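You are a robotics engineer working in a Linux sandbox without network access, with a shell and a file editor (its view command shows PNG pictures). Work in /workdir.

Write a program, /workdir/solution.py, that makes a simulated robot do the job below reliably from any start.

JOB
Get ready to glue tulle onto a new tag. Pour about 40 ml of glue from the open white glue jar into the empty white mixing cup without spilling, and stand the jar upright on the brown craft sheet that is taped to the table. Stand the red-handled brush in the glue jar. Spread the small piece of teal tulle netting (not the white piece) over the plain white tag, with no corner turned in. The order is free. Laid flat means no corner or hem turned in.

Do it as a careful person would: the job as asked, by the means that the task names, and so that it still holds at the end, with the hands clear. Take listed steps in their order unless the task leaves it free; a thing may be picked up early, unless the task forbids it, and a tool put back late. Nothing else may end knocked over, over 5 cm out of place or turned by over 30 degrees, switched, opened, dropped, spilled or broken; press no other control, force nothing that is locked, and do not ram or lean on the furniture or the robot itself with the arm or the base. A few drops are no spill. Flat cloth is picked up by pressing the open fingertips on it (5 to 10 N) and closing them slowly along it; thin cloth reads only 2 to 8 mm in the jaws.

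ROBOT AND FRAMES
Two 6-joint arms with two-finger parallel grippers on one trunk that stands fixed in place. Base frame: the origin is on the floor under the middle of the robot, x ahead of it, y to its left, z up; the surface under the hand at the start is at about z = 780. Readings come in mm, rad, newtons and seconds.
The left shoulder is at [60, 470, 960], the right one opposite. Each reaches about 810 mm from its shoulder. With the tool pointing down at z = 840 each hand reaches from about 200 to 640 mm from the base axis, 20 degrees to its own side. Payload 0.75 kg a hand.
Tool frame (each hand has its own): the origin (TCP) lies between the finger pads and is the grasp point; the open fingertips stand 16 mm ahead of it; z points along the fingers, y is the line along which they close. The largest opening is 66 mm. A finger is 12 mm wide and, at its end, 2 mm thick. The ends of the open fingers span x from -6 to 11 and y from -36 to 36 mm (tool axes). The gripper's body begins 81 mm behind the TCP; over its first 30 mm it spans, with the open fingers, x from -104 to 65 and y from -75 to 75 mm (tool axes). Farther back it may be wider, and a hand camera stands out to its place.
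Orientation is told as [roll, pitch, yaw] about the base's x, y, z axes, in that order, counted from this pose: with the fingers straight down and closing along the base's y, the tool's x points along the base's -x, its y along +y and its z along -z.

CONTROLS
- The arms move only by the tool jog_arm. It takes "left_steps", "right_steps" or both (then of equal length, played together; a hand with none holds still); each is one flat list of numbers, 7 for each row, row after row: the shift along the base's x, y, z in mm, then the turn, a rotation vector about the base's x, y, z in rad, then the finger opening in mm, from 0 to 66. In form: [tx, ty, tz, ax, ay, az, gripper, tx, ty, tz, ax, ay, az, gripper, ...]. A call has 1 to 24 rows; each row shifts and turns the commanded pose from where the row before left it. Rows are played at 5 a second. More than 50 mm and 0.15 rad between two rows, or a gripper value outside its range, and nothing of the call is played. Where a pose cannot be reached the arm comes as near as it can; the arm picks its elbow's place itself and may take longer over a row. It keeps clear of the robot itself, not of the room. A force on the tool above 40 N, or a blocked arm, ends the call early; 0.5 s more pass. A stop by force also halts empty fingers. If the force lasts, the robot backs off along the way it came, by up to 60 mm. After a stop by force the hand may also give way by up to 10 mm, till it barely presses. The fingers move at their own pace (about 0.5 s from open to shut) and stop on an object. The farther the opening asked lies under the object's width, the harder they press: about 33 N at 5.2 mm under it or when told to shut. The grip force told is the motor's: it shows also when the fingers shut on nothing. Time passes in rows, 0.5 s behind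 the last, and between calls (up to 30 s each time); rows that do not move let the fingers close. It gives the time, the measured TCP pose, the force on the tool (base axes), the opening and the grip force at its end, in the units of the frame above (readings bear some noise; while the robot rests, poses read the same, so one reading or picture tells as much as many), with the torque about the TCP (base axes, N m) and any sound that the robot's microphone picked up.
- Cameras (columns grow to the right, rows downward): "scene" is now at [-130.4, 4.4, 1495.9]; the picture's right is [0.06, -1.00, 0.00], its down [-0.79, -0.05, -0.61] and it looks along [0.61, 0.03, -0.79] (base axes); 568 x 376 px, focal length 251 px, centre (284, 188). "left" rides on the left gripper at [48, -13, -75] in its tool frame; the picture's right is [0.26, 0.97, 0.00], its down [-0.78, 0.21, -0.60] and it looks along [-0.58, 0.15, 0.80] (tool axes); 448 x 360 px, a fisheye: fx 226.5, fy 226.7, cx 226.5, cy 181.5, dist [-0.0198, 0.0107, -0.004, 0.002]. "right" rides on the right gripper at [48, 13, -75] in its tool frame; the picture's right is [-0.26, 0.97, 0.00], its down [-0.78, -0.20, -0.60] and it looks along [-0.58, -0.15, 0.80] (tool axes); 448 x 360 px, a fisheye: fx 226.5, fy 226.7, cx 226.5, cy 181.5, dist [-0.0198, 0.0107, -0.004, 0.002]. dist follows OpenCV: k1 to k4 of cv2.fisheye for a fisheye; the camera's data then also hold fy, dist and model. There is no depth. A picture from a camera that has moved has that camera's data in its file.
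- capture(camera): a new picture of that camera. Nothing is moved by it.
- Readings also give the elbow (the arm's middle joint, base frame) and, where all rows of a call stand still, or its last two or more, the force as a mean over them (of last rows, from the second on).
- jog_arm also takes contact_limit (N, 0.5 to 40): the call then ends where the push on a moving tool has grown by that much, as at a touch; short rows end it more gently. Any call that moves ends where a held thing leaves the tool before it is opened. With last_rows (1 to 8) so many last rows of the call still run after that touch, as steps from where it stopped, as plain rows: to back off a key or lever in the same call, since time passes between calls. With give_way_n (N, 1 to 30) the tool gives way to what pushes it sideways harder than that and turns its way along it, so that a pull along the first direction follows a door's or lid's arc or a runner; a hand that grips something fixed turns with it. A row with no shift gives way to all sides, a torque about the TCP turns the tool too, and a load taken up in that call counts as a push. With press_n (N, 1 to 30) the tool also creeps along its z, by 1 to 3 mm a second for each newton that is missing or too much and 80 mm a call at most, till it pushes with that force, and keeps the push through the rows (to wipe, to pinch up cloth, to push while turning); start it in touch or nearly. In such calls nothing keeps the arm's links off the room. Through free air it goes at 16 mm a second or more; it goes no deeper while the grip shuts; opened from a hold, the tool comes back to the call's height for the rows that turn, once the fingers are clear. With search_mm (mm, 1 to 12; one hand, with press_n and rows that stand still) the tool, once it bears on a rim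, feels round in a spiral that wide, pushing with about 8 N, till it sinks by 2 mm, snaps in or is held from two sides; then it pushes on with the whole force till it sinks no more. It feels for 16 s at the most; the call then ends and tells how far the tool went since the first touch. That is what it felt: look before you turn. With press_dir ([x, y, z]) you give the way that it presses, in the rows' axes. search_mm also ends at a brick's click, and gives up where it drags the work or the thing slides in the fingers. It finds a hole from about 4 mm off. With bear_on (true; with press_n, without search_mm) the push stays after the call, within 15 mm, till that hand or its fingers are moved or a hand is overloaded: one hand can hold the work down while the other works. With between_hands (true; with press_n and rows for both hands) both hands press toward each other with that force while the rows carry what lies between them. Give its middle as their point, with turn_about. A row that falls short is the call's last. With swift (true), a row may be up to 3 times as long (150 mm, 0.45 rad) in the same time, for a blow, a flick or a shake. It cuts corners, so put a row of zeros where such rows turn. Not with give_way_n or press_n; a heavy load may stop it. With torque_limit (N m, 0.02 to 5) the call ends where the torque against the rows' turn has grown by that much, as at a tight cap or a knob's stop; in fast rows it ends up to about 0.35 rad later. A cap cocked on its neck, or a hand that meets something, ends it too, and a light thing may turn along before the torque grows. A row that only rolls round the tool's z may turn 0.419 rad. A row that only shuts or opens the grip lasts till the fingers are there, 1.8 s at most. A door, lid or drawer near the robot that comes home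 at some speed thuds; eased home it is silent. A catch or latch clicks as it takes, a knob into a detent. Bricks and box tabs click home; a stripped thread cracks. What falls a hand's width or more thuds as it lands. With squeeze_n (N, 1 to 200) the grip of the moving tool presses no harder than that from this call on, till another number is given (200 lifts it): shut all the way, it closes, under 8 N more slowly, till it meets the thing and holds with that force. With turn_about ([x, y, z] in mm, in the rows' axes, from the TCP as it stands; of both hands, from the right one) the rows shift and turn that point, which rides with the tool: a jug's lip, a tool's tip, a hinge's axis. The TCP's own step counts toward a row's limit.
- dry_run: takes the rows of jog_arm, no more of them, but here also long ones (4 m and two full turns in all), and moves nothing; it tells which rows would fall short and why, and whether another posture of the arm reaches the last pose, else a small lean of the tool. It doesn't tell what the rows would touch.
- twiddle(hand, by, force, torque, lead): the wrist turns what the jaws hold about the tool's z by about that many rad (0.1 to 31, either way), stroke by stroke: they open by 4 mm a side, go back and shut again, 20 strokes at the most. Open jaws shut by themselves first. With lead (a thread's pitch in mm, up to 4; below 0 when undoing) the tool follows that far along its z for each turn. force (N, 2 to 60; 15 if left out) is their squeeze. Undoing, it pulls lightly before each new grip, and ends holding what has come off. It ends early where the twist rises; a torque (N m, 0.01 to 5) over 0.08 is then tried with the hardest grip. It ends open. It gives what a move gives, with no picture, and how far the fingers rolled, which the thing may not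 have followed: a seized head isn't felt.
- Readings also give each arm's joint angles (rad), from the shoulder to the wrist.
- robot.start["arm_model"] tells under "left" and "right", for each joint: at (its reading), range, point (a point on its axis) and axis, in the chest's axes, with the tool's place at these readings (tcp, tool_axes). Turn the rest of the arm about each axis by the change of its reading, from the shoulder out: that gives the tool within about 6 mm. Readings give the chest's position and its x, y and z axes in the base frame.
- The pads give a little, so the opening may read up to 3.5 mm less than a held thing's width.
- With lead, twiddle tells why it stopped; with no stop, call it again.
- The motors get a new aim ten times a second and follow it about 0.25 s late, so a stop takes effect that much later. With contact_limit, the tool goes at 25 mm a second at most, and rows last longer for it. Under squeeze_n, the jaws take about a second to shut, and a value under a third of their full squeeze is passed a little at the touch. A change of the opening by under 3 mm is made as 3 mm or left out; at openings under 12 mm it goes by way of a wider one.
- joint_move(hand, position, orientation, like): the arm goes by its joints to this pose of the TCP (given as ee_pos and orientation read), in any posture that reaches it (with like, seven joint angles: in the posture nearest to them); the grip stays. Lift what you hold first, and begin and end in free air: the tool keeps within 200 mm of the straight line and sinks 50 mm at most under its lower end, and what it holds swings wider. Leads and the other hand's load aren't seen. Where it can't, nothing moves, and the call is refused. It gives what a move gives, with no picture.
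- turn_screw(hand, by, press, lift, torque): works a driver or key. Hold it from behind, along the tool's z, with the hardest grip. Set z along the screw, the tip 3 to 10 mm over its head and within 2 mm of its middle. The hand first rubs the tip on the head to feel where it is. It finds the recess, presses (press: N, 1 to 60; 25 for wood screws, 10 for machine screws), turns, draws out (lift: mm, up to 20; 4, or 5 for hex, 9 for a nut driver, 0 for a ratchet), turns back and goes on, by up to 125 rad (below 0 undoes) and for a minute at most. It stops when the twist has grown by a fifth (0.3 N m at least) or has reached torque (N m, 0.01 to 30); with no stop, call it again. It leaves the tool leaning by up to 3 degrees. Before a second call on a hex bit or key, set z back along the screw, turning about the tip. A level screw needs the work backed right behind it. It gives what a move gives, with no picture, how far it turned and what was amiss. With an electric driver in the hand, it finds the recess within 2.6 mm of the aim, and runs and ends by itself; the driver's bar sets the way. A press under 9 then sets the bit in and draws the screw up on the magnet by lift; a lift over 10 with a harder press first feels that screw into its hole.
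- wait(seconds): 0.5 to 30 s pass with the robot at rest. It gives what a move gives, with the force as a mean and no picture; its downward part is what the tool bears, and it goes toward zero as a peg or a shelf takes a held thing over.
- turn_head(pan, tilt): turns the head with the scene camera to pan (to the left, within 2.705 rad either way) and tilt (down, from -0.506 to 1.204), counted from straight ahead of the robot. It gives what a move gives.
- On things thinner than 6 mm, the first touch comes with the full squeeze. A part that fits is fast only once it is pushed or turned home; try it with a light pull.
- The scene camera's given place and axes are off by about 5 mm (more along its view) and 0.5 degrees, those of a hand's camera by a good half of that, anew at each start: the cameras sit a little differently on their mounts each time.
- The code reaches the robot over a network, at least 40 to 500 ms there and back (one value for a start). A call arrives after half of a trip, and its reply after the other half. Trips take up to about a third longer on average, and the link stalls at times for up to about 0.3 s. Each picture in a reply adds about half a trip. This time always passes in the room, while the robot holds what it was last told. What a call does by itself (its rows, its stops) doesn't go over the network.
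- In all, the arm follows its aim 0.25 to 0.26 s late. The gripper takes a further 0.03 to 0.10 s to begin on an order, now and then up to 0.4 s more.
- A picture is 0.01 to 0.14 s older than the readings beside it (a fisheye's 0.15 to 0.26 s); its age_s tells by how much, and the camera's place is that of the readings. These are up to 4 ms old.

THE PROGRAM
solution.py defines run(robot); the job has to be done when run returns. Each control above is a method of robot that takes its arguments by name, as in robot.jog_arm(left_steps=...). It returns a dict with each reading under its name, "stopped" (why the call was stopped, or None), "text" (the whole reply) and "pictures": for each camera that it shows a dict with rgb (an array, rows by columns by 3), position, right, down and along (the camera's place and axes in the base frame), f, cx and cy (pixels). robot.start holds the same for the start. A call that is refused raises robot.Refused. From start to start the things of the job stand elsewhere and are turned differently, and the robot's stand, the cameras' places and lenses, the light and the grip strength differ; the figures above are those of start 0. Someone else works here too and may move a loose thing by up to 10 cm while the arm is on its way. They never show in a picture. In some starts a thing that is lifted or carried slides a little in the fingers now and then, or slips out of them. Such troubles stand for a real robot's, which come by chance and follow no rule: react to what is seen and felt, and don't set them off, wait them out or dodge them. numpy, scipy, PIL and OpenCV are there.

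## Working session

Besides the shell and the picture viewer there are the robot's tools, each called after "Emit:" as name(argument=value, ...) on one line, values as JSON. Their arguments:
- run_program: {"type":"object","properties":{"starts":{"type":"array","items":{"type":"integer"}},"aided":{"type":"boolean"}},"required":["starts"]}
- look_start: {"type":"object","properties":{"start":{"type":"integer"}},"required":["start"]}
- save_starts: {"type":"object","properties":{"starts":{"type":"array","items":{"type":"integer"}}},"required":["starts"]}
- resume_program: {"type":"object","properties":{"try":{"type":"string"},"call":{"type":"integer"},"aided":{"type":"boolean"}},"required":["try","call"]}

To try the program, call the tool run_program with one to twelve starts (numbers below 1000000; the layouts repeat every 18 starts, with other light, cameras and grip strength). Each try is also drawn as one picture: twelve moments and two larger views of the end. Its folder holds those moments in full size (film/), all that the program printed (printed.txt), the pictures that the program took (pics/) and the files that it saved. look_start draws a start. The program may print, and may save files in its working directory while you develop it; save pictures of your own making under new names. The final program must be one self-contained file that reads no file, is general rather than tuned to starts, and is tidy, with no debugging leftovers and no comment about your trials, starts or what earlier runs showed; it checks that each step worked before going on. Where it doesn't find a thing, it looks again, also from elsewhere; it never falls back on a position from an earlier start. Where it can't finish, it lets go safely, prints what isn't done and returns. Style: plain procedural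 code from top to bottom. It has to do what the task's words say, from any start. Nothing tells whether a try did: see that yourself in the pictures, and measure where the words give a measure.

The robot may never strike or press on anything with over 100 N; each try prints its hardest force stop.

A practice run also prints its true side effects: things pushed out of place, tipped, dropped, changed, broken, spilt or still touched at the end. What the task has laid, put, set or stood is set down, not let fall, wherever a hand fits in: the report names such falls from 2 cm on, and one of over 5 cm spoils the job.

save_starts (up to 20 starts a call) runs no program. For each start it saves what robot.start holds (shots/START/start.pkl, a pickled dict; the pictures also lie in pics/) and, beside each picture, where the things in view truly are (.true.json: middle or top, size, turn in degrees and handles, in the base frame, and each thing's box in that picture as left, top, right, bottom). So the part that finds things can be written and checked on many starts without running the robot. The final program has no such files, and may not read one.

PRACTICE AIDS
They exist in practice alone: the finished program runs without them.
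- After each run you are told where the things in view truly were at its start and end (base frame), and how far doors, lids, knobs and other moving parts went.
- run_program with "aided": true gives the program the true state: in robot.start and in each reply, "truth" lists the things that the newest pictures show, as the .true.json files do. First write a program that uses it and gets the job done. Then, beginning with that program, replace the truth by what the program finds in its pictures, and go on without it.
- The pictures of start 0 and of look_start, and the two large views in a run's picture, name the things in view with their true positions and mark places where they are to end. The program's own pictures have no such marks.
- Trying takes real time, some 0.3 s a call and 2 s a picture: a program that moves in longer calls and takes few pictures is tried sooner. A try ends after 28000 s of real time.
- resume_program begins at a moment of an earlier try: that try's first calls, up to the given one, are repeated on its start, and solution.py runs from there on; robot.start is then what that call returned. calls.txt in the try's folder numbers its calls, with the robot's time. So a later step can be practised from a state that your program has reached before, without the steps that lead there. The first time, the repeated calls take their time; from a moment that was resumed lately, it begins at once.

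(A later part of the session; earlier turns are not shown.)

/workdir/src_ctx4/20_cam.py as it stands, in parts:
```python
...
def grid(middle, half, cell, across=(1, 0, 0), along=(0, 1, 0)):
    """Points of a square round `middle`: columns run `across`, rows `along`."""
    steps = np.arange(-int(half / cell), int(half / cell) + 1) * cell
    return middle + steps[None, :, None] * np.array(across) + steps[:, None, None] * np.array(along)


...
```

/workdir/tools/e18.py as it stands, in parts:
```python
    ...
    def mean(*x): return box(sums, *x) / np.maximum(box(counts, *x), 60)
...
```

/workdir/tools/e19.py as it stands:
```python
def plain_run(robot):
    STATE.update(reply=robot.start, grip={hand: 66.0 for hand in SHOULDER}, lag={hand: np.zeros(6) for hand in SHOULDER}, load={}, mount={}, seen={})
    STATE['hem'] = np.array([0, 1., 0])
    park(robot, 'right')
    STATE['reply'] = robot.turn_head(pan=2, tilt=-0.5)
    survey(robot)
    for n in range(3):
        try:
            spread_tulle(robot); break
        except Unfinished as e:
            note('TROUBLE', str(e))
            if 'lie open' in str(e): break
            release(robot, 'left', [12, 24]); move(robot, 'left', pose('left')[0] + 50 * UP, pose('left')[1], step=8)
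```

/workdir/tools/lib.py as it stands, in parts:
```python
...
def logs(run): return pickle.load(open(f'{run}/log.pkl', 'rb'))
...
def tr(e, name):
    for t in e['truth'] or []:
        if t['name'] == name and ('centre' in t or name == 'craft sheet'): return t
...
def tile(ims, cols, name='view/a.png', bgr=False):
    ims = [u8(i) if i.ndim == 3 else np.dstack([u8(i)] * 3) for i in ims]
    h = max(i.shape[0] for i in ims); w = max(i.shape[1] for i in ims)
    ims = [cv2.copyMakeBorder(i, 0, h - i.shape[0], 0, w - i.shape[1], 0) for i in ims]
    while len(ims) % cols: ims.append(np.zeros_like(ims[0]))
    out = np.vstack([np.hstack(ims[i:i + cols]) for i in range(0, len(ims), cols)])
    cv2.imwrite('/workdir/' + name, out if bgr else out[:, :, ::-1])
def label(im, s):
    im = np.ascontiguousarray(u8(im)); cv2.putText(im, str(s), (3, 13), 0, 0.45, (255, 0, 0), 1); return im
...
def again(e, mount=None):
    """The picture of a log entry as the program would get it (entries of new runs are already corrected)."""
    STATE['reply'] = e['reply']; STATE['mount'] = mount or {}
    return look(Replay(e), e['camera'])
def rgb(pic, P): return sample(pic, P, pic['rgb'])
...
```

Emit:
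run_program(starts=[0,1,4,5,6,9,12,13,15,17], aided=true)

```text
start 0: the program ran to its end; ended at 87 s after 50 calls; force stops 0; side effects: none; picture: runs/022_start0/film.png
truly, at the start (base frame, mm): glue jar middle [492.0, 261.0, 822.0], turned 80.0 degrees; mixing cup middle [362.0, 340.0, 805.0], turned 40.0 degrees; craft sheet top [740.0, 120.0, 780.0], turned -90.0 degrees; glue brush middle [338.0, -5.0, 785.0], turned -90.0 degrees; tulle piece middle [490.0, -1.0, 783.0], its own corners [[450.0, 30.0, 780.0], [461.0, -42.0, 781.0], [530.0, -34.0, 781.0], [518.0, 41.0, 782.0]], 99% lying open; white chipboard tag top [370.0, 116.0, 781.0], turned -138.0 degrees; white chipboard tag middle [370.0, 116.0, 781.0], turned -138.0 degrees
truly, at the end (base frame, mm): glue jar middle [492.0, 261.0, 822.0], turned 80.0 degrees; mixing cup middle [362.0, 340.0, 805.0], turned 40.0 degrees; glue brush middle [338.0, -5.0, 785.0], turned -90.0 degrees; tulle piece middle [374.0, 112.0, 784.0], its own corners [[324.0, 114.0, 782.0], [373.0, 62.0, 782.0], [426.0, 108.0, 783.0], [372.0, 164.0, 784.0]], 100% lying open; white chipboard tag top [370.0, 116.0, 781.0], turned -138.0 degrees; white chipboard tag middle [370.0, 116.0, 781.0], turned -138.0 degrees; decorated tag middle [736.0, 99.0, 792.0], turned -87.0 degrees; tulle piece middle [688.0, 341.0, 783.0], its own corners [[625.0, 386.0, 781.0], [628.0, 288.0, 781.0], [750.0, 288.0, 781.0], [747.0, 395.0, 782.0]], 92% lying open; paper towel middle [689.0, -149.0, 782.0], its own corners [[661.0, -66.0, 782.0], [611.0, -188.0, 781.0], [717.0, -232.0, 780.0], [768.0, -110.0, 781.0]], 100% lying open; heat tool middle [647.0, -429.0, 805.0], turned -65.0 degrees

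start 1: the program ran to its end; ended at 84 s after 40 calls; force stops 0; side effects: none; picture: runs/022_start1/film.png
truly, at the start (base frame, mm): glue jar middle [459.0, 446.0, 822.0], turned -43.0 degrees; mixing cup middle [308.0, 271.0, 805.0], turned -146.0 degrees; craft sheet top [690.0, 70.0, 780.0], turned -90.0 degrees; glue brush middle [288.0, -55.0, 785.0], turned -90.0 degrees; tulle piece middle [440.0, -51.0, 783.0], its own corners [[400.0, -20.0, 780.0], [411.0, -92.0, 781.0], [480.0, -84.0, 781.0], [468.0, -9.0, 782.0]], 99% lying open; white chipboard tag top [448.0, 129.0, 781.0], turned -145.0 degrees; white chipboard tag middle [448.0, 129.0, 781.0], turned -145.0 degrees
truly, at the end (base frame, mm): craft sheet top [690.0, 70.0, 780.0], turned -90.0 degrees; glue brush middle [288.0, -55.0, 785.0], turned -90.0 degrees; tulle piece middle [443.0, 133.0, 785.0], its own corners [[398.0, 157.0, 782.0], [422.0, 88.0, 782.0], [488.0, 108.0, 783.0], [461.0, 180.0, 784.0]], 99% lying open; white chipboard tag top [448.0, 129.0, 781.0], turned -145.0 degrees; white chipboard tag middle [448.0, 129.0, 781.0], turned -145.0 degrees; decorated tag middle [685.0, 49.0, 792.0], turned -87.0 degrees; tulle piece middle [638.0, 291.0, 783.0], its own corners [[575.0, 336.0, 781.0], [578.0, 239.0, 781.0], [700.0, 238.0, 781.0], [697.0, 345.0, 782.0]], 92% lying open; brown chipboard tag middle [600.0, 430.0, 781.0], turned -87.0 degrees; glue jar lid middle [777.0, -75.0, 787.0], turned -90.0 degrees; paper towel middle [639.0, -199.0, 782.0], its own corners [[611.0, -116.0, 782.0], [561.0, -238.0, 781.0], [668.0, -282.0, 780.0], [718.0, -160.0, 781.0]], 100% lying open; heat tool middle [597.0, -479.0, 805.0], turned -65.0 degrees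; dream stamp middle [750.0, 435.0, 793.0], turned -84.0 degrees
truly, parts that move: heat tool switch slides from 0 (shut) to 10 (open) mm: 0 at the start, 0 to 0 on the way, 0 at the end

start 4: the program ran to its end; ended at 84 s after 42 calls; force stops 0; side effects: none; picture: runs/022_start4/film.png
truly, at the start (base frame, mm): glue jar middle [504.0, 298.0, 822.0], turned 94.0 degrees; mixing cup middle [361.0, 402.0, 805.0], turned -118.0 degrees; craft sheet top [740.0, 70.0, 780.0], turned -90.0 degrees; glue brush middle [338.0, -55.0, 785.0], turned -90.0 degrees; tulle piece middle [490.0, -51.0, 783.0], its own corners [[450.0, -20.0, 780.0], [461.0, -92.0, 781.0], [530.0, -84.0, 781.0], [518.0, -9.0, 782.0]], 99% lying open; white chipboard tag top [472.0, 180.0, 781.0], turned 93.0 degrees; white chipboard tag middle [472.0, 180.0, 781.0], turned 93.0 degrees; brown chipboard tag middle [650.0, 430.0, 781.0], turned -87.0 degrees; tulle piece middle [688.0, 291.0, 783.0], its own corners [[625.0, 336.0, 781.0], [628.0, 238.0, 781.0], [750.0, 238.0, 781.0], [747.0, 345.0, 782.0]], 92% lying open
truly, at the end (base frame, mm): glue jar middle [504.0, 298.0, 822.0], turned 94.0 degrees; craft sheet top [740.0, 70.0, 780.0], turned -90.0 degrees; glue brush middle [338.0, -55.0, 785.0], turned -90.0 degrees; tulle piece middle [488.0, 181.0, 786.0], its own corners [[442.0, 199.0, 791.0], [470.0, 135.0, 782.0], [535.0, 160.0, 782.0], [502.0, 227.0, 800.0]], 96% lying open; white chipboard tag top [472.0, 180.0, 781.0], turned 93.0 degrees; white chipboard tag middle [472.0, 180.0, 781.0], turned 93.0 degrees; tulle piece middle [688.0, 291.0, 783.0], its own corners [[625.0, 336.0, 781.0], [628.0, 238.0, 781.0], [750.0, 238.0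, 781.0], [747.0, 345.0, 782.0]], 92% lying open; decorated tag middle [735.0, 49.0, 792.0], turned -87.0 degrees; brown chipboard tag middle [650.0, 430.0, 781.0], turned -87.0 degrees; glue jar lid middle [827.0, -75.0, 787.0], turned -90.0 degrees; heat tool middle [647.0, -479.0, 805.0], turned -65.0 degrees; paper towel middle [689.0, -199.0, 782.0], its own corners [[661.0, -116.0, 782.0], [611.0, -238.0, 781.0], [717.0, -282.0, 780.0], [768.0, -160.0, 781.0]], 100% lying open

start 5: the program ran to its end; ended at 81 s after 42 calls; force stops 0; side effects: none; picture: runs/022_start5/film.png
truly, at the start (base frame, mm): glue jar middle [394.0, 213.0, 822.0], turned -102.0 degrees; mixing cup middle [351.0, 367.0, 805.0], turned 166.0 degrees; craft sheet top [740.0, 120.0, 780.0], turned -90.0 degrees; glue brush middle [338.0, -5.0, 785.0], turned -90.0 degrees; tulle piece middle [490.0, -1.0, 783.0], its own corners [[450.0, 30.0, 780.0], [461.0, -42.0, 781.0], [530.0, -34.0, 781.0], [518.0, 41.0, 782.0]], 99% lying open; white chipboard tag top [345.0, 95.0, 781.0], turned 15.0 degrees; white chipboard tag middle [345.0, 95.0, 781.0], turned 15.0 degrees
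truly, at the end (base frame, mm): glue jar middle [394.0, 213.0, 822.0], turned -102.0 degrees; craft sheet top [740.0, 120.0, 780.0], turned -90.0 degrees; glue brush middle [338.0, -5.0, 785.0], turned -90.0 degrees; tulle piece middle [346.0, 95.0, 784.0], its own corners [[328.0, 48.0, 783.0], [392.0, 76.0, 781.0], [368.0, 142.0, 783.0], [297.0, 110.0, 784.0]], 99% lying open; white chipboard tag top [345.0, 95.0, 781.0], turned 15.0 degrees; white chipboard tag middle [345.0, 95.0, 781.0], turned 15.0 degrees; decorated tag middle [736.0, 99.0, 792.0], turned -87.0 degrees; paper towel middle [689.0, -149.0, 782.0], its own corners [[661.0, -66.0, 782.0], [611.0, -188.0, 781.0], [717.0, -232.0, 780.0], [768.0, -110.0, 781.0]], 100% lying open; tulle piece middle [688.0, 341.0, 783.0], its own corners [[625.0, 386.0, 781.0], [628.0, 288.0, 781.0], [750.0, 288.0, 781.0], [747.0, 395.0, 782.0]], 92% lying open; heat tool middle [647.0, -429.0, 805.0], turned -65.0 degrees

start 6: the program ran to its end; ended at 82 s after 41 calls; force stops 0; side effects: none; picture: runs/022_start6/film.png
truly, at the start (base frame, mm): glue jar middle [405.0, 181.0, 822.0], turned -79.0 degrees; mixing cup middle [359.0, 297.0, 805.0], turned 107.0 degrees; craft sheet top [690.0, 70.0, 780.0], turned -90.0 degrees; glue brush middle [288.0, -55.0, 785.0], turned -90.0 degrees; tulle piece middle [440.0, -51.0, 783.0], its own corners [[400.0, -20.0, 780.0], [411.0, -92.0, 781.0], [480.0, -84.0, 781.0], [468.0, -9.0, 782.0]], 99% lying open; white chipboard tag top [377.0, 74.0, 781.0], turned -86.0 degrees; white chipboard tag middle [377.0, 74.0, 781.0], turned -86.0 degrees
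truly, at the end (base frame, mm): glue jar middle [405.0, 181.0, 822.0], turned -79.0 degrees; mixing cup middle [359.0, 297.0, 805.0], turned 107.0 degrees; glue brush middle [288.0, -55.0, 785.0], turned -90.0 degrees; tulle piece middle [375.0, 71.0, 784.0], its own corners [[329.0, 92.0, 784.0], [354.0, 25.0, 781.0], [421.0, 46.0, 783.0], [392.0, 118.0, 787.0]], 99% lying open; white chipboard tag top [377.0, 74.0, 781.0], turned -86.0 degrees; white chipboard tag middle [377.0, 74.0, 781.0], turned -86.0 degrees; decorated tag middle [685.0, 49.0, 792.0], turned -87.0 degrees; tulle piece middle [638.0, 291.0, 783.0], its own corners [[575.0, 336.0, 781.0], [578.0, 239.0, 781.0], [700.0, 238.0, 781.0], [697.0, 345.0, 782.0]], 92% lying open; paper towel middle [639.0, -199.0, 782.0], its own corners [[611.0, -116.0, 782.0], [561.0, -238.0, 781.0], [668.0, -282.0, 780.0], [718.0, -160.0, 781.0]], 100% lying open; heat tool middle [597.0, -479.0, 805.0], turned -65.0 degrees; glue jar lid middle [777.0, -75.0, 787.0], turned -90.0 degrees

start 9: the program ran to its end; ended at 75 s after 39 calls; force stops 0; side effects: none; picture: runs/022_start9/film.png
truly, at the start (base frame, mm): glue jar middle [499.0, 396.0, 822.0], turned -91.0 degrees; mixing cup middle [348.0, 353.0, 805.0], turned -27.0 degrees; craft sheet top [740.0, 70.0, 780.0], turned -90.0 degrees; glue brush middle [338.0, -55.0, 785.0], turned -90.0 degrees; tulle piece middle [490.0, -51.0, 783.0], its own corners [[450.0, -20.0, 780.0], [461.0, -92.0, 781.0], [530.0, -84.0, 781.0], [518.0, -9.0, 782.0]], 99% lying open; white chipboard tag top [455.0, 140.0, 781.0], turned -141.0 degrees; heat tool middle [647.0, -479.0, 805.0], turned -65.0 degrees; white chipboard tag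 middle [455.0, 140.0, 781.0], turned -141.0 degrees; brown chipboard tag middle [650.0, 430.0, 781.0], turned -87.0 degrees; tulle piece middle [688.0, 291.0, 783.0], its own corners [[625.0, 336.0, 781.0], [628.0, 239.0, 781.0], [750.0, 238.0, 781.0], [747.0, 345.0, 782.0]], 92% lying open; sponge middle [765.0, -480.0, 796.0]
truly, at the end (base frame, mm): glue jar middle [499.0, 396.0, 822.0], turned -91.0 degrees; craft sheet top [740.0, 70.0, 780.0], turned -90.0 degrees; glue brush middle [338.0, -55.0, 785.0], turned -90.0 degrees; tulle piece middle [453.0, 135.0, 786.0], its own corners [[423.0, 150.0, 807.0], [439.0, 87.0, 782.0], [501.0, 118.0, 783.0], [467.0, 179.0, 795.0]], 89% lying open; white chipboard tag top [455.0, 140.0, 781.0], turned -141.0 degrees; white chipboard tag middle [455.0, 140.0, 781.0], turned -141.0 degrees; tulle piece middle [688.0, 291.0, 783.0], its own corners [[625.0, 336.0, 781.0], [628.0, 239.0, 781.0], [750.0, 238.0, 781.0], [747.0, 345.0, 782.0]], 92% lying open; decorated tag middle [735.0, 49.0, 792.0], turned -87.0 degrees; brown chipboard tag middle [650.0, 430.0, 781.0], turned -87.0 degrees; paper towel middle [689.0, -199.0, 782.0], its own corners [[661.0, -116.0, 782.0], [611.0, -238.0, 781.0], [718.0, -282.0, 780.0], [768.0, -160.0, 781.0]], 100% lying open; glue jar lid middle [827.0, -75.0, 787.0], turned -90.0 degrees; heat tool middle [647.0, -479.0, 805.0], turned -65.0 degrees

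start 12: the program ran to its end; ended at 118 s after 68 calls; force stops 0; side effects: none; picture: runs/022_start12/film.png
truly, at the start (base frame, mm): glue jar middle [388.0, 258.0, 822.0], turned 92.0 degrees; mixing cup middle [357.0, 429.0, 805.0], turned 167.0 degrees; craft sheet top [690.0, -30.0, 780.0], turned -90.0 degrees; glue brush middle [288.0, -155.0, 785.0], turned -90.0 degrees; tulle piece middle [440.0, -151.0, 783.0], its own corners [[400.0, -120.0, 780.0], [411.0, -192.0, 781.0], [480.0, -184.0, 781.0], [468.0, -109.0, 782.0]], 99% lying open; white chipboard tag top [353.0, 127.0, 781.0], turned -144.0 degrees; white chipboard tag middle [353.0, 127.0, 781.0], turned -144.0 degrees
truly, at the end (base frame, mm): glue jar middle [388.0, 258.0, 822.0], turned 92.0 degrees; craft sheet top [690.0, -30.0, 780.0], turned -90.0 degrees; glue brush middle [288.0, -155.0, 785.0], turned -90.0 degrees; tulle piece middle [352.0, 125.0, 785.0], its own corners [[305.0, 136.0, 782.0], [344.0, 75.0, 782.0], [402.0, 114.0, 783.0], [356.0, 175.0, 789.0]], 97% lying open; white chipboard tag top [353.0, 127.0, 781.0], turned -144.0 degrees; white chipboard tag middle [353.0, 127.0, 781.0], turned -144.0 degrees; tulle piece middle [638.0, 191.0, 783.0], its own corners [[575.0, 236.0, 781.0], [578.0, 138.0, 781.0], [700.0, 138.0, 781.0], [697.0, 245.0, 782.0]], 92% lying open; brown chipboard tag middle [600.0, 330.0, 781.0], turned -87.0 degrees; decorated tag middle [685.0, -51.0, 792.0], turned -87.0 degrees; heat tool middle [597.0, -579.0, 805.0], turned -65.0 degrees; dream stamp middle [750.0, 335.0, 793.0], turned -84.0 degrees
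truly, parts that move: embosser lever turns from -28 (shut) to 0 (open) degrees: -28 at the start, -28 to -28 on the way, -28 at the end

start 13: the program ran to its end; ended at 85 s after 54 calls; force stops 0; side effects: none; picture: runs/022_start13/film.png
truly, at the start (base frame, mm): glue jar middle [421.0, 244.0, 822.0], turned -7.0 degrees; mixing cup middle [284.0, 288.0, 805.0], turned 35.0 degrees; craft sheet top [690.0, 70.0, 780.0], turned -90.0 degrees; glue brush middle [288.0, -55.0, 785.0], turned -90.0 degrees; tulle piece middle [440.0, -51.0, 783.0], its own corners [[400.0, -20.0, 780.0], [411.0, -92.0, 781.0], [480.0, -84.0, 781.0], [468.0, -9.0, 782.0]], 99% lying open; white chipboard tag top [343.0, 151.0, 781.0], turned 95.0 degrees; heat tool switch middle [602.0, -490.0, 834.0], slid to 0.0 (shut 0.0, open 10.0); heat tool middle [597.0, -479.0, 805.0], turned -65.0 degrees; white chipboard tag middle [343.0, 151.0, 781.0], turned 95.0 degrees; sponge middle [715.0, -480.0, 796.0]; paper towel middle [639.0, -199.0, 782.0], its own corners [[611.0, -116.0, 782.0], [561.0, -238.0, 781.0], [668.0, -282.0, 780.0], [718.0, -160.0, 781.0]], 100% lying open
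truly, at the end (base frame, mm): glue jar middle [421.0, 244.0, 822.0], turned -7.0 degrees; mixing cup middle [284.0, 288.0, 805.0], turned 35.0 degrees; craft sheet top [690.0, 70.0, 780.0], turned -90.0 degrees; glue brush middle [288.0, -55.0, 785.0], turned -90.0 degrees; tulle piece middle [347.0, 139.0, 785.0], its own corners [[307.0, 168.0, 782.0], [321.0, 97.0, 780.0], [389.0, 109.0, 782.0], [370.0, 182.0, 792.0]], 99% lying open; white chipboard tag top [343.0, 151.0, 781.0], turned 95.0 degrees; white chipboard tag middle [343.0, 151.0, 781.0], turned 95.0 degrees; tulle piece middle [638.0, 291.0, 783.0], its own corners [[575.0, 336.0, 781.0], [578.0, 239.0, 781.0], [700.0, 238.0, 781.0], [697.0, 345.0, 782.0]], 92% lying open; decorated tag middle [685.0, 49.0, 792.0], turned -87.0 degrees; brown chipboard tag middle [600.0, 430.0, 781.0], turned -87.0 degrees; heat tool middle [597.0, -479.0, 805.0], turned -65.0 degrees
truly, parts that move: heat tool switch slides from 0 (shut) to 10 (open) mm: 0 at the start, 0 to 0 on the way, 0 at the end

start 15: the program ran to its end; ended at 64 s after 38 calls; force stops 0; side effects: none; picture: runs/022_start15/film.png
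truly, at the start (base frame, mm): glue jar middle [443.0, 182.0, 822.0], turned -88.0 degrees; mixing cup middle [287.0, 153.0, 805.0], turned 162.0 degrees; craft sheet top [690.0, 70.0, 780.0], turned -90.0 degrees; glue brush middle [288.0, -55.0, 785.0], turned -90.0 degrees; tulle piece middle [440.0, -51.0, 783.0], its own corners [[400.0, -20.0, 780.0], [411.0, -92.0, 781.0], [480.0, -84.0, 781.0], [468.0, -9.0, 782.0]], 99% lying open; white chipboard tag top [450.0, 74.0, 782.0], turned 106.0 degrees; white chipboard tag middle [450.0, 74.0, 781.0], turned 106.0 degrees; tulle piece middle [638.0, 291.0, 783.0], its own corners [[575.0, 336.0, 781.0], [578.0, 239.0, 781.0], [700.0, 238.0, 781.0], [697.0, 345.0, 782.0]], 92% lying open; brown chipboard tag middle [600.0, 430.0, 781.0], turned -87.0 degrees
truly, at the end (base frame, mm): glue jar middle [443.0, 182.0, 822.0], turned -88.0 degrees; glue brush middle [288.0, -55.0, 785.0], turned -90.0 degrees; tulle piece middle [451.0, 82.0, 785.0], its own corners [[405.0, 81.0, 783.0], [453.0, 33.0, 782.0], [503.0, 81.0, 783.0], [445.0, 130.0, 790.0]], 95% lying open; white chipboard tag top [450.0, 74.0, 782.0], turned 106.0 degrees; white chipboard tag middle [450.0, 74.0, 781.0], turned 106.0 degrees; decorated tag middle [685.0, 49.0, 792.0], turned -87.0 degrees; tulle piece middle [638.0, 291.0, 783.0], its own corners [[575.0, 336.0, 781.0], [578.0, 239.0, 781.0], [700.0, 238.0, 781.0], [697.0, 345.0, 782.0]], 92% lying open; paper towel middle [639.0, -199.0, 782.0], its own corners [[611.0, -116.0, 782.0], [561.0, -238.0, 781.0], [668.0, -282.0, 780.0], [718.0, -160.0, 781.0]], 100% lying open; glue jar lid middle [777.0, -75.0, 787.0], turned -90.0 degrees; heat tool middle [597.0, -479.0, 805.0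], turned -65.0 degrees

start 17: the program ran to its end; ended at 154 s after 87 calls; force stops 4, the hardest at 40 N; side effects: none; picture: runs/022_start17/film.png
truly, at the start (base frame, mm): glue jar middle [511.0, 201.0, 822.0], turned -153.0 degrees; mixing cup middle [330.0, 199.0, 805.0], turned 33.0 degrees; craft sheet top [740.0, 70.0, 780.0], turned -90.0 degrees; glue brush middle [338.0, -55.0, 785.0], turned -90.0 degrees; tulle piece middle [490.0, -51.0, 783.0], its own corners [[450.0, -20.0, 780.0], [461.0, -92.0, 781.0], [530.0, -84.0, 781.0], [518.0, -9.0, 782.0]], 99% lying open; white chipboard tag top [488.0, 69.0, 781.0], turned -179.0 degrees; white chipboard tag middle [488.0, 69.0, 781.0], turned -179.0 degrees
truly, at the end (base frame, mm): glue jar middle [511.0, 201.0, 822.0], turned -153.0 degrees; glue brush middle [338.0, -55.0, 785.0], turned -90.0 degrees; tulle piece middle [473.0, 84.0, 786.0], its own corners [[440.0, 120.0, 796.0], [440.0, 47.0, 782.0], [509.0, 48.0, 782.0], [493.0, 115.0, 801.0]], 91% lying open; white chipboard tag top [488.0, 68.0, 781.0], turned 178.0 degrees; white chipboard tag middle [488.0, 68.0, 781.0], turned 178.0 degrees; decorated tag middle [735.0, 49.0, 792.0], turned -87.0 degrees; tulle piece middle [688.0, 291.0, 783.0], its own corners [[625.0, 336.0, 781.0], [628.0, 238.0, 781.0], [750.0, 238.0, 781.0], [747.0, 345.0, 782.0]], 92% lying open; paper towel middle [689.0, -199.0, 782.0], its own corners [[661.0, -116.0, 782.0], [611.0, -238.0, 781.0], [717.0, -282.0, 780.0], [768.0, -160.0, 781.0]], 100% lying open; glue jar lid middle [827.0, -75.0, 787.0], turned -90.0 degrees; heat tool middle [647.0, -479.0, 805.0], turned -65.0 degrees
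```

```bash
cd /workdir
for s in 0 1 4 5 6 9 12 13 15 17; do echo == $s; grep -E "plan|  down|PINCH|lifted|laid|RESULT|SPREAD|TROUBLE|STOP|Error" runs/022_start$s/dev.txt | cut -c1-150 | sed 's/  */ /g; s/T\[[^]]*\]//' ; done
```

```text
== 0
37s#8 plan 11.2 [-0.16 0.99 0.00] 18.0 [-0.69 0.72 0.00] 5589.0  cz [0, 1, 1, 2] top 9.0 open 0.99
51s#11 down -5.3 -1.95 785.3  cz [0, 1, 1, 5] top 11.0 open 1.0
59s#12 down 0.41 -1.60 785.5  cz [0, 1, 1, 7] top 10.0 open 1.0
63s#12 PINCH 1.00 10.6 -1.60  cz [10, 1, 1, 5] top 10.0 open 0.97
65s#12 lifted [-3.1 3.4 -5.8]  cz [25, 0, 2, 25] top 27.0 open 0.89
76s#16 laid  cz [12, 2, 3, 17] top 17.0 open 0.96 [-1.40 4.3 3.7]
87s#18 RESULT  cz [2, 2, 3, 4] top 11.0 open 1.0 off[5.6 0.30]
87s#18 TROUBLE the tulle doesn't lie open over the tag
== 1
35s#6 plan 24.6 [-0.13 0.99 0.00] 14.0 [-0.34 0.94 0.00] 4902.0  cz [0, 1, 1, 2] top 9.0 open 0.99
50s#9 down -0.06 -1.82 779.2  cz [0, 1, 1, 4] top 10.0 open 0.99
59s#9 PINCH 1.30 11.1 -1.82  cz [9, 0, 0, 8] top 11.0 open 0.95
61s#9 lifted [-3.3 7.5 -13.0]  cz [16, 1, 2, 20] top 20.0 open 0.93
73s#13 laid  cz [4, 2, 3, 17] top 17.0 open 0.94 [-0.50 -2.10 5.3]
84s#15 RESULT  cz [2, 2, 3, 4] top 12.0 open 0.99 off[-6.1 -1.80]
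84s#15 TROUBLE the tulle doesn't lie open over the tag
== 4
36s#6 plan 1.21 [-0.10 0.99 0.00] 34.0 [-0.05 1.00 0.00] 5471.0  cz [0, 1, 1, 2] top 9.0 open 0.99
51s#9 down -0.51 -1.52 780.0  cz [1, 2, 1, 4] top 12.0 open 1.0
55s#9 PINCH 1.30 11.5 -1.52  cz [3, 0, 0, 36] top 36.0 open 0.84
57s#9 lifted [-5.1 5.3 -15.8]  cz [5, 0, 0, 44] top 44.0 open 0.8
72s#14 laid  cz [7, 0, 2, 42] top 42.0 open 0.79 [-8.9 8.7 3.1]
83s#16 RESULT  cz [11, 2, 2, 20] top 20.0 open 0.96 off[-16.0 -0.16]
83s#16 SPREAD -17.2 0.04 0.92
== 5
33s#6 plan 30.3 [-0.13 0.99 0.00] 12.0 [-0.97 -0.26 0.00] 5205.0  cz [0, 1, 1, 2] top 9.0 open 0.99
47s#9 down 0.30 -1.83 780.7  cz [0, 1, 1, 4] top 10.0 open 1.0
51s#9 PINCH 1.00 10.7 -1.83  cz [8, 0, 1, 11] top 11.0 open 0.95
52s#9 lifted [-6.0 7.0 -17.2]  cz [10, 1, 2, 19] top 19.0 open 0.94
65s#13 laid  cz [9, 1, 4, 22] top 22.0 open 0.95 [-11.0 16.2 1.90]
81s#15 RESULT  cz [3, 1, 3, 4] top 11.0 open 0.99 off[-0.26 -0.97]
81s#15 SPREAD -0.61 -0.94 0.99
== 6
34s#6 plan 20.2 [-0.11 0.99 0.00] 14.0 [-0.31 0.95 0.00] 5193.0  cz [0, 1, 1, 2] top 9.0 open 0.99
48s#9 down 1.99 -1.66 780.4  cz [0, 1, 1, 4] top 11.0 open 0.99
57s#9 PINCH 1.60 9.0 -1.66  cz [5, 0, 0, 13] top 13.0 open 0.94
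59s#9 lifted [-2.72 5.4 -10.3]  cz [16, 0, 2, 28] top 28.0 open 0.9
71s#13 laid  cz [10, 1, 3, 21] top 21.0 open 0.95 [-7.1 10.2 3.8]
82s#15 RESULT  cz [4, 1, 3, 7] top 11.0 open 0.99 off[-2.20 -2.85]
82s#15 TROUBLE the tulle doesn't lie open over the tag
== 9
28s#6 plan 17.7 [-0.15 0.99 0.00] 30.0 [-0.66 0.75 0.00] 5154.0  cz [0, 1, 1, 2] top 9.0 open 0.99
40s#9 down -2.29 -2.33 778.5  cz [0, 1, 1, 3] top 11.0 open 1.0
53s#9 PINCH 1.40 13.3 -2.33  cz [10, 1, 0, 28] top 28.0 open 0.85
55s#9 lifted [-4.3 7.3 -17.9]  cz [18, 0, 1, 34] top 34.0 open 0.82
66s#13 laid  cz [17, 2, 3, 33] top 33.0 open 0.81 [-9.0 10.3 5.7]
75s#15 RESULT  cz [27, 2, 3, 15] top 27.0 open 0.89 off[2.63 -4.7]
75s#15 SPREAD 5.4 -4.5 0.88
== 12
60s#9 plan 9.0 [-0.17 0.99 0.00] 26.0 [-0.62 0.78 0.00] 5352.0  cz [0, 1, 1, 4] top 10.0 open 0.99
72s#12 down -2.50 -2.23 778.3  cz [0, 1, 1, 4] top 11.0 open 1.0
80s#13 down -3.9 -0.15 778.4  cz [1, 1, 1, 4] top 11.0 open 1.0
87s#14 down -0.18 -1.57 778.4  cz [0, 1, 1, 4] top 11.0 open 1.0
95s#14 PINCH 1.00 11.2 -1.57  cz [0, 0, 0, 19] top 19.0 open 0.89
97s#14 lifted [-4.2 4.6 -11.6]  cz [12, 0, 1, 31] top 31.0 open 0.9
108s#19 laid  cz [8, 2, 2, 26] top 26.0 open 0.92 [-6.6 12.8 3.4]
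118s#21 RESULT  cz [2, 2, 3, 9] top 11.0 open 0.97 off[1.03 -1.98]
118s#21 SPREAD 2.23 -2.45 0.91
== 13
28s#6 plan 16.5 [-0.08 1.00 0.00] 14.0 [-0.09 1.00 0.00] 5218.0  cz [0, 1, 1, 2] top 9.0 open 0.99
41s#9 down -4.9 1.34 780.4  cz [1, 1, 1, 4] top 11.0 open 1.0
49s#10 down -4.8 -3.9 780.2  cz [1, 2, 1, 4] top 12.0 open 1.0
57s#11 down 2.07 2.09 780.3  cz [0, 1, 1, 3] top 11.0 open 1.0
62s#11 PINCH 0.80 8.9 2.09  cz [0, 0, 0, 22] top 22.0 open 0.91
64s#11 lifted [-3.7 4.7 -3.3]  cz [21, 0, 1, 39] top 39.0 open 0.83
76s#16 laid  cz [6, 0, 2, 14] top 14.0 open 0.95 [1.10 0.10 5.5]
85s#18 RESULT  cz [2, 0, 2, 12] top 12.0 open 0.99 off[-2.94 12.3]
85s#18 SPREAD -4.9 13.4 0.98
== 15
30s#6 plan 34.8 [-0.15 0.99 0.00] 16.0 [-0.52 0.85 0.00] 5128.0  cz [0, 1, 1, 2] top 9.0 open 0.99
42s#9 down -0.48 1.17 780.6  cz [0, 1, 1, 4] top 11.0 open 1.0
45s#9 PINCH 1.50 11.5 1.17  cz [4, 0, 1, 18] top 18.0 open 0.84
47s#9 lifted [-3.0 6.8 -15.0]  cz [0, 0, 0, 25] top 25.0 open 0.88
54s#12 laid  cz [2, 1, 2, 23] top 23.0 open 0.9 [-0.30 -1.30 5.1]
64s#14 RESULT  cz [3, 2, 3, 10] top 12.0 open 0.95 off[-3.2 -7.4]
64s#14 SPREAD -3.5 -7.7 0.91
== 17
34s#6 plan 2.12 [-0.14 0.99 0.00] 26.0 [-0.02 1.00 0.00] 4703.0  cz [0, 1, 1, 2] top 9.0 open 0.99
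47s#9 down 15.1 -0.03 782.3  cz [0, 1, 1, 4] top 10.0 open 1.0
60s#10 down -3.8 7.0 782.6  cz [0, 2, 1, 5] top 12.0 open 1.0
72s#11 down -5.3 1.93 782.4  cz [0, 1, 1, 6] top 11.0 open 1.0
81s#11 PINCH 1.80 16.3 1.93  cz [22, 0, 1, 16] top 22.0 open 0.84
82s#11 STOPPED left stopped in row 5 (left hand): the force on the tool passed its limit at 40 N (the readings are from after the stop); the commanded
84s#11 STOPPED left stopped in row 5 (left hand): the force on the tool passed its limit at 40 N (the readings are from after the stop); the commanded
86s#11 STOPPED left stopped in row 5 (left hand): the force on the tool passed its limit at 40 N (the readings are from after the stop); the commanded
86s#11 TROUBLE the left arm was stopped: stopped in row 5 (left hand): the force on the tool passed its limit at 40 N (the readings are from after the
97s#13 plan 5.7 [-0.16 0.99 0.00] 24.0 [-0.02 1.00 0.00] 3903.0  cz [22, 0, 0, 18] top 22.0 open 0.88
111s#16 down 10.2 -0.89 783.6  cz [1, 0, 0, 23] top 23.0 open 0.9
120s#17 down -9.8 1.67 782.2  cz [4, 0, 0, 22] top 22.0 open 0.9
124s#17 STOPPED left stopped in row 1 (left hand): the force on the tool passed its limit at 40 N (the readings are from after the stop); the commande
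130s#18 down -4.1 -1.42 783.3  cz [9, 0, 0, 19] top 19.0 open 0.91
134s#18 PINCH 1.40 15.1 -1.42  cz [16, 1, 1, 18] top 18.0 open 0.86
136s#18 lifted [-5.0 5.0 -15.8]  cz [23, 0, 1, 27] top 27.0 open 0.85
144s#21 laid  cz [21, 2, 3, 26] top 26.0 open 0.84 [-0.10 0.20 5.1]
153s#23 RESULT  cz [16, 2, 2, 21] top 21.0 open 0.91 off[-15.5 -15.5]
153s#23 SPREAD -13.4 -14.4 1.01
```

```bash
cd /workdir && python3 - <<'E'
exec(open('tools/lib.py').read())
ims=[]
for s in (4,9,17,15,0,1,6,5):
    L=logs(f'runs/022_start{s}'); e=L[-1]; pic=again(e); g=tr(e,'white chipboard tag')
    P=grid(np.array(g['centre'],float),85,0.55,(0,-1,0),(-1,0,0))
    ims.append(label(rgb(pic,P),s))
tile(ims,4)
E
```

```text
(no output)
```

View /workdir/view/a.png

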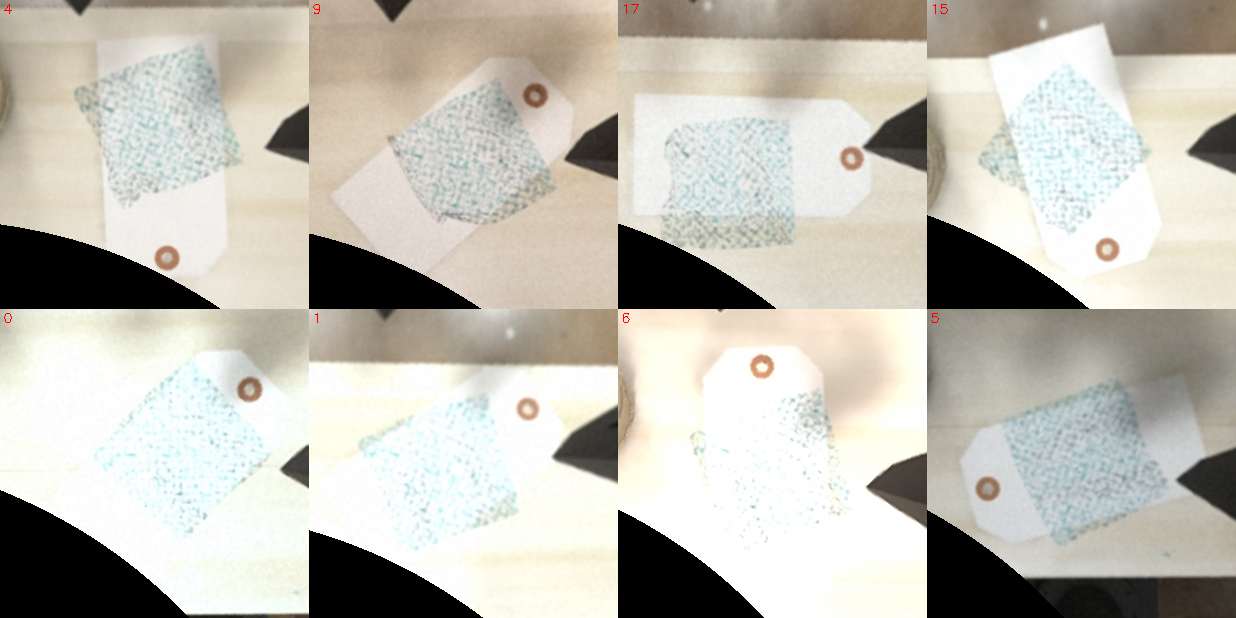

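```bash
cd /workdir && python3 - <<'E'
exec(open('tools/lib.py').read())
ims=[]
for s in (6,0,1):
    L=logs(f'runs/022_start{s}')
    for k in (1,2,5,6,len(L)-1):
        im=L[k]['pic']['rgb']; lin=(im/255.)**2.2
        ims.append(label(cv2.resize(im,None,fx=.6,fy=.6,interpolation=cv2.INTER_AREA),f'{s}#{k} m{im.mean():.0f} lin{lin.mean():.2f} clip{(im.max(2)>250).mean():.2f}'))
tile(ims,5)
E
```

```text
(no output)
```

View /workdir/view/a.png

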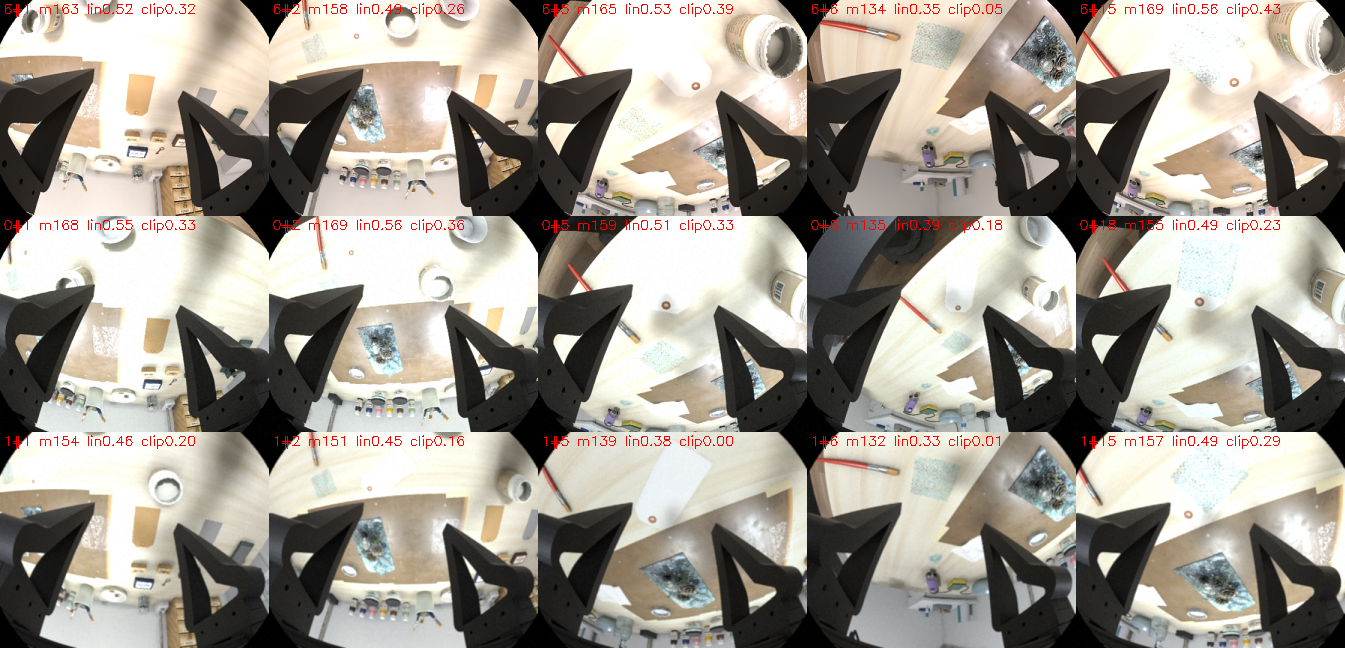

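```bash
cd /workdir && python3 - <<'E'
exec(open('tools/lib.py').read())
for s in (1,6):
    L=logs(f'runs/022_start{s}')
    for k,e in enumerate(L):
        im=e['pic']['rgb']; lin=(im/255.)**2.2
        print(s,k,e['tag'][:28].ljust(28),f"t {e['reply']['t']:.0f} w {e['reply']['left_gripper_width']:.0f} lin {lin.mean():.2f} mean {im.mean():.0f} med {np.median(im):.0f} clip {(im.max(2)>250).mean():.2f} finger {im[300:330,40:70].mean():.0f}", [k for k in e['pic'] if k not in ('rgb','position','right','down','along','f','cx','cy','fy','dist','model')] if k==0 else '')
E
```

```text
1 0 look_at<survey<plain_run     t 10 w 66 lin 0.37 mean 138 med 164 clip 0.02 finger 34 ['age_s']
1 1 look_at<survey<plain_run     t 14 w 66 lin 0.46 mean 154 med 179 clip 0.20 finger 40 
1 2 look_at<survey<plain_run     t 19 w 66 lin 0.45 mean 151 med 177 clip 0.16 finger 42 
1 3 look_at<survey<plain_run     t 22 w 66 lin 0.46 mean 152 med 181 clip 0.22 finger 45 
1 4 look_at<survey<plain_run     t 27 w 66 lin 0.43 mean 148 med 180 clip 0.07 finger 45 
1 5 look_at<locate<spread_tulle  t 32 w 66 lin 0.38 mean 139 med 154 clip 0.00 finger 34 
1 6 look_at<locate<spread_tulle  t 35 w 66 lin 0.33 mean 132 med 149 clip 0.01 finger 35 
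1 7 pinch_hem<spread_tulle<plain t 40 w 18 lin 0.38 mean 136 med 164 clip 0.03 finger 25 
1 8 pinch_hem<spread_tulle<plain t 44 w 18 lin 0.36 mean 134 med 163 clip 0.01 finger 28 
1 9 pinch_hem<spread_tulle<plain t 50 w 18 lin 0.36 mean 133 med 156 clip 0.02 finger 31 
1 10 spread_tulle<plain_run<run   t 64 w 1 lin 0.50 mean 155 med 193 clip 0.34 finger 131 
1 11 spread_tulle<plain_run<run   t 67 w 1 lin 0.44 mean 146 med 175 clip 0.20 finger 142 
1 12 spread_tulle<plain_run<run   t 70 w 1 lin 0.46 mean 148 med 179 clip 0.25 finger 150 
1 13 spread_tulle<plain_run<run   t 73 w 1 lin 0.42 mean 142 med 170 clip 0.11 finger 141 
1 14 spread_tulle<plain_run<run   t 76 w 24 lin 0.45 mean 149 med 178 clip 0.16 finger 34 
1 15 look_at<tulle_is_spread<spre t 84 w 66 lin 0.49 mean 157 med 175 clip 0.29 finger 41 
6 0 look_at<survey<plain_run     t 11 w 66 lin 0.52 mean 163 med 199 clip 0.34 finger 47 ['age_s']
6 1 look_at<survey<plain_run     t 15 w 66 lin 0.52 mean 163 med 196 clip 0.32 finger 48 
6 2 look_at<survey<plain_run     t 19 w 66 lin 0.49 mean 158 med 193 clip 0.26 finger 48 
6 3 look_at<survey<plain_run     t 23 w 66 lin 0.44 mean 149 med 182 clip 0.18 finger 45 
6 4 look_at<survey<plain_run     t 27 w 66 lin 0.55 mean 168 med 210 clip 0.37 finger 54 
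6 5 look_at<locate<spread_tulle  t 31 w 66 lin 0.53 mean 165 med 202 clip 0.39 finger 51 
6 6 look_at<locate<spread_tulle  t 34 w 66 lin 0.35 mean 134 med 152 clip 0.05 finger 40 
6 7 pinch_hem<spread_tulle<plain t 39 w 18 lin 0.40 mean 136 med 155 clip 0.23 finger 30 
6 8 pinch_hem<spread_tulle<plain t 42 w 18 lin 0.38 mean 133 med 162 clip 0.18 finger 33 
6 9 pinch_hem<spread_tulle<plain t 48 w 18 lin 0.36 mean 131 med 154 clip 0.15 finger 36 
6 10 spread_tulle<plain_run<run   t 62 w 2 lin 0.42 mean 138 med 166 clip 0.28 finger 52 
6 11 spread_tulle<plain_run<run   t 65 w 2 lin 0.43 mean 138 med 165 clip 0.29 finger 50 
6 12 spread_tulle<plain_run<run   t 67 w 2 lin 0.44 mean 140 med 167 clip 0.31 finger 51 
6 13 spread_tulle<plain_run<run   t 71 w 2 lin 0.44 mean 141 med 167 clip 0.30 finger 53 
6 14 spread_tulle<plain_run<run   t 74 w 24 lin 0.43 mean 143 med 168 clip 0.28 finger 33 
6 15 look_at<tulle_is_spread<spre t 82 w 66 lin 0.56 mean 169 med 211 clip 0.43 finger 51 
```

```bash
cd /workdir && for s in 0 12 13 17 4; do echo == $s; grep -E "hem offset|sunk|pressed|  down|  drag" runs/022_start$s/dev.txt | cut -c1-110 | sed 's/  */ /g; s/T\[[^]]*\]//' | head -17; done; grep -n "press_n" runs/022_start17/calls.txt | head -3 | cut -c1-400; sed -n 28,36p runs/022_start17/calls.txt | cut -c1-260
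```

```text
== 0
45s#10 hem offset 4.8 0.04
48s#10 sunk [0.08 -3.4 4.4] [19.6 -25.7 3.0]
51s#10 pressed [2.78 -5.1 4.3] [9.2 -14.0 7.4]
51s#11 hem offset -0.25 0.04
51s#11 down -5.3 -1.95 785.3  cz [0, 1, 1, 5] top 11.0 open 1.0
56s#11 sunk [0.62 -0.55 8.0] [6.3 -10.2 2.50]
59s#11 pressed [3.0 -2.65 0.20] [0.40 -0.50 8.8]
59s#12 hem offset -0.75 0.04
59s#12 down 0.41 -1.60 785.5  cz [0, 1, 1, 7] top 10.0 open 1.0
68s#13 drag [0.47 1.96 -3.1] 0.80  cz [26, 0, 1, 33] top 33.0 open 0.86
71s#14 drag [-0.70 -1.51 5.0] 0.80  cz [35, 0, 1, 41] top 41.0 open 0.82
73s#15 drag [0.11 1.77 3.00] 0.80  cz [24, 2, 4, 30] top 30.0 open 0.89
== 12
43s#8 sunk [-0.21 0.64 0.40] [9.1 7.0 9.2]
46s#8 pressed [-0.41 0.54 0.40] [5.7 3.6 8.4]
67s#11 hem offset 1.25 0.04
70s#11 sunk [1.22 -0.11 1.27] [3.5 -6.7 4.1]
72s#11 pressed [2.32 -0.41 -2.73] [0.80 -3.8 7.0]
72s#12 hem offset 1.75 0.03
72s#12 down -2.50 -2.23 778.3  cz [0, 1, 1, 4] top 11.0 open 1.0
77s#12 sunk [0.34 -2.95 13.0] [3.3 -6.6 4.8]
80s#12 pressed [1.84 -3.7 0.10] [5.8 -11.5 7.6]
80s#13 hem offset 0.25 0.03
80s#13 down -3.9 -0.15 778.4  cz [1, 1, 1, 4] top 11.0 open 1.0
85s#13 sunk [1.04 -0.46 9.2] [4.9 -10.8 2.80]
87s#13 pressed [2.54 -2.06 0.00] [-0.70 0.20 7.8]
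87s#14 hem offset -0.25 0.03
87s#14 down -0.18 -1.57 778.4  cz [0, 1, 1, 4] top 11.0 open 1.0
100s#15 drag [0.61 -0.19 2.80] 1.00  cz [26, 0, 0, 46] top 46.0 open 0.81
102s#16 drag [1.52 0.92 4.3] 1.00  cz [27, 0, 0, 47] top 47.0 open 0.81
== 13
35s#8 hem offset 2.25 0.04
38s#8 sunk [-1.43 -1.46 -0.40] [-2.50 3.8 5.8]
41s#8 pressed [-1.13 -1.76 -0.60] [-3.4 4.9 8.2]
41s#9 hem offset 3.2 0.04
41s#9 down -4.9 1.34 780.4  cz [1, 1, 1, 4] top 11.0 open 1.0
46s#9 sunk [2.31 -3.2 16.1] [2.60 -4.8 5.4]
49s#9 pressed [3.9 -5.4 -0.20] [5.1 -6.1 8.7]
49s#10 hem offset -0.25 0.04
49s#10 down -4.8 -3.9 780.2  cz [1, 2, 1, 4] top 12.0 open 1.0
54s#10 sunk [-3.2 1.07 3.4] [10.1 -15.3 0.60]
57s#10 pressed [-0.10 -3.1 0.10] [4.4 -8.0 8.8]
57s#11 hem offset -2.25 0.04
57s#11 down 2.07 2.09 780.3  cz [0, 1, 1, 3] top 11.0 open 1.0
66s#12 drag [-0.87 0.26 -6.5] 0.60  cz [16, 0, 2, 19] top 25.0 open 0.92
69s#13 drag [0.14 -0.31 6.4] 0.60  cz [30, 0, 1, 35] top 38.0 open 0.85
72s#14 drag [-0.16 1.00 3.4] 0.60  cz [23, 0, 2, 25] top 30.0 open 0.88
74s#15 drag [-0.13 -0.96 0.40] 0.60  cz [15, 0, 3, 14] top 22.0 open 0.93
== 17
41s#8 hem offset -3.2 0.03
44s#8 sunk [-0.35 0.70 1.47] [10.8 -17.5 4.7]
47s#8 pressed [0.05 -0.10 1.27] [1.60 -4.2 6.8]
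47s#9 hem offset -15.2 0.05
47s#9 down 15.1 -0.03 782.3  cz [0, 1, 1, 4] top 10.0 open 1.0
57s#9 sunk [-8.8 11.2 3.5] [5.3 -8.8 4.7]
60s#9 pressed [-8.3 10.5 0.30] [-8.5 10.9 8.1]
60s#10 hem offset 15.2 0.03
60s#10 down -3.8 7.0 782.6  cz [0, 2, 1, 5] top 12.0 open 1.0
69s#10 sunk [-5.9 6.4 7.0] [4.7 -8.4 5.6]
72s#10 pressed [-6.3 6.9 -0.20] [-1.40 -1.10 7.2]
72s#11 hem offset 7.2 0.04
72s#11 down -5.3 1.93 782.4  cz [0, 1, 1, 6] top 11.0 open 1.0
106s#15 hem offset -0.75 0.04
108s#15 sunk [0.66 1.24 2.72] [-3.0 3.5 7.8]
111s#15 pressed [0.76 1.04 2.62] [-5.7 7.3 7.3]
111s#16 hem offset -9.2 0.06
== 4
45s#8 hem offset 1.25 0.04
48s#8 sunk [-0.62 1.59 -0.50] [2.70 -5.6 4.5]
51s#8 pressed [1.38 1.39 -1.00] [-6.7 11.6 6.8]
51s#9 hem offset 1.75 0.03
51s#9 down -0.51 -1.52 780.0  cz [1, 2, 1, 4] top 12.0 open 1.0
60s#10 drag [-0.15 -0.12 4.2] 1.30  cz [21, 0, 12, 62] top 62.0 open 0.64
63s#11 drag [0.49 -0.58 4.8] 1.30  cz [21, 0, 13, 63] top 63.0 open 0.64
67s#12 drag [-0.07 -0.37 3.9] 1.30  cz [20, 0, 9, 59] top 59.0 open 0.69
69s#13 drag [-0.29 0.06 0.80] 1.30  cz [13, 0, 5, 51] top 51.0 open 0.75
28 52.8 s jog_arm
29 54.3 s jog_arm
30 56.8 s jog_arm
31 59.5 s jog_arm
32 59.7 s capture
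33 61.2 s jog_arm
34 62.3 s jog_arm
35 63.2 s jog_arm
36 64.3 s jog_arm
```

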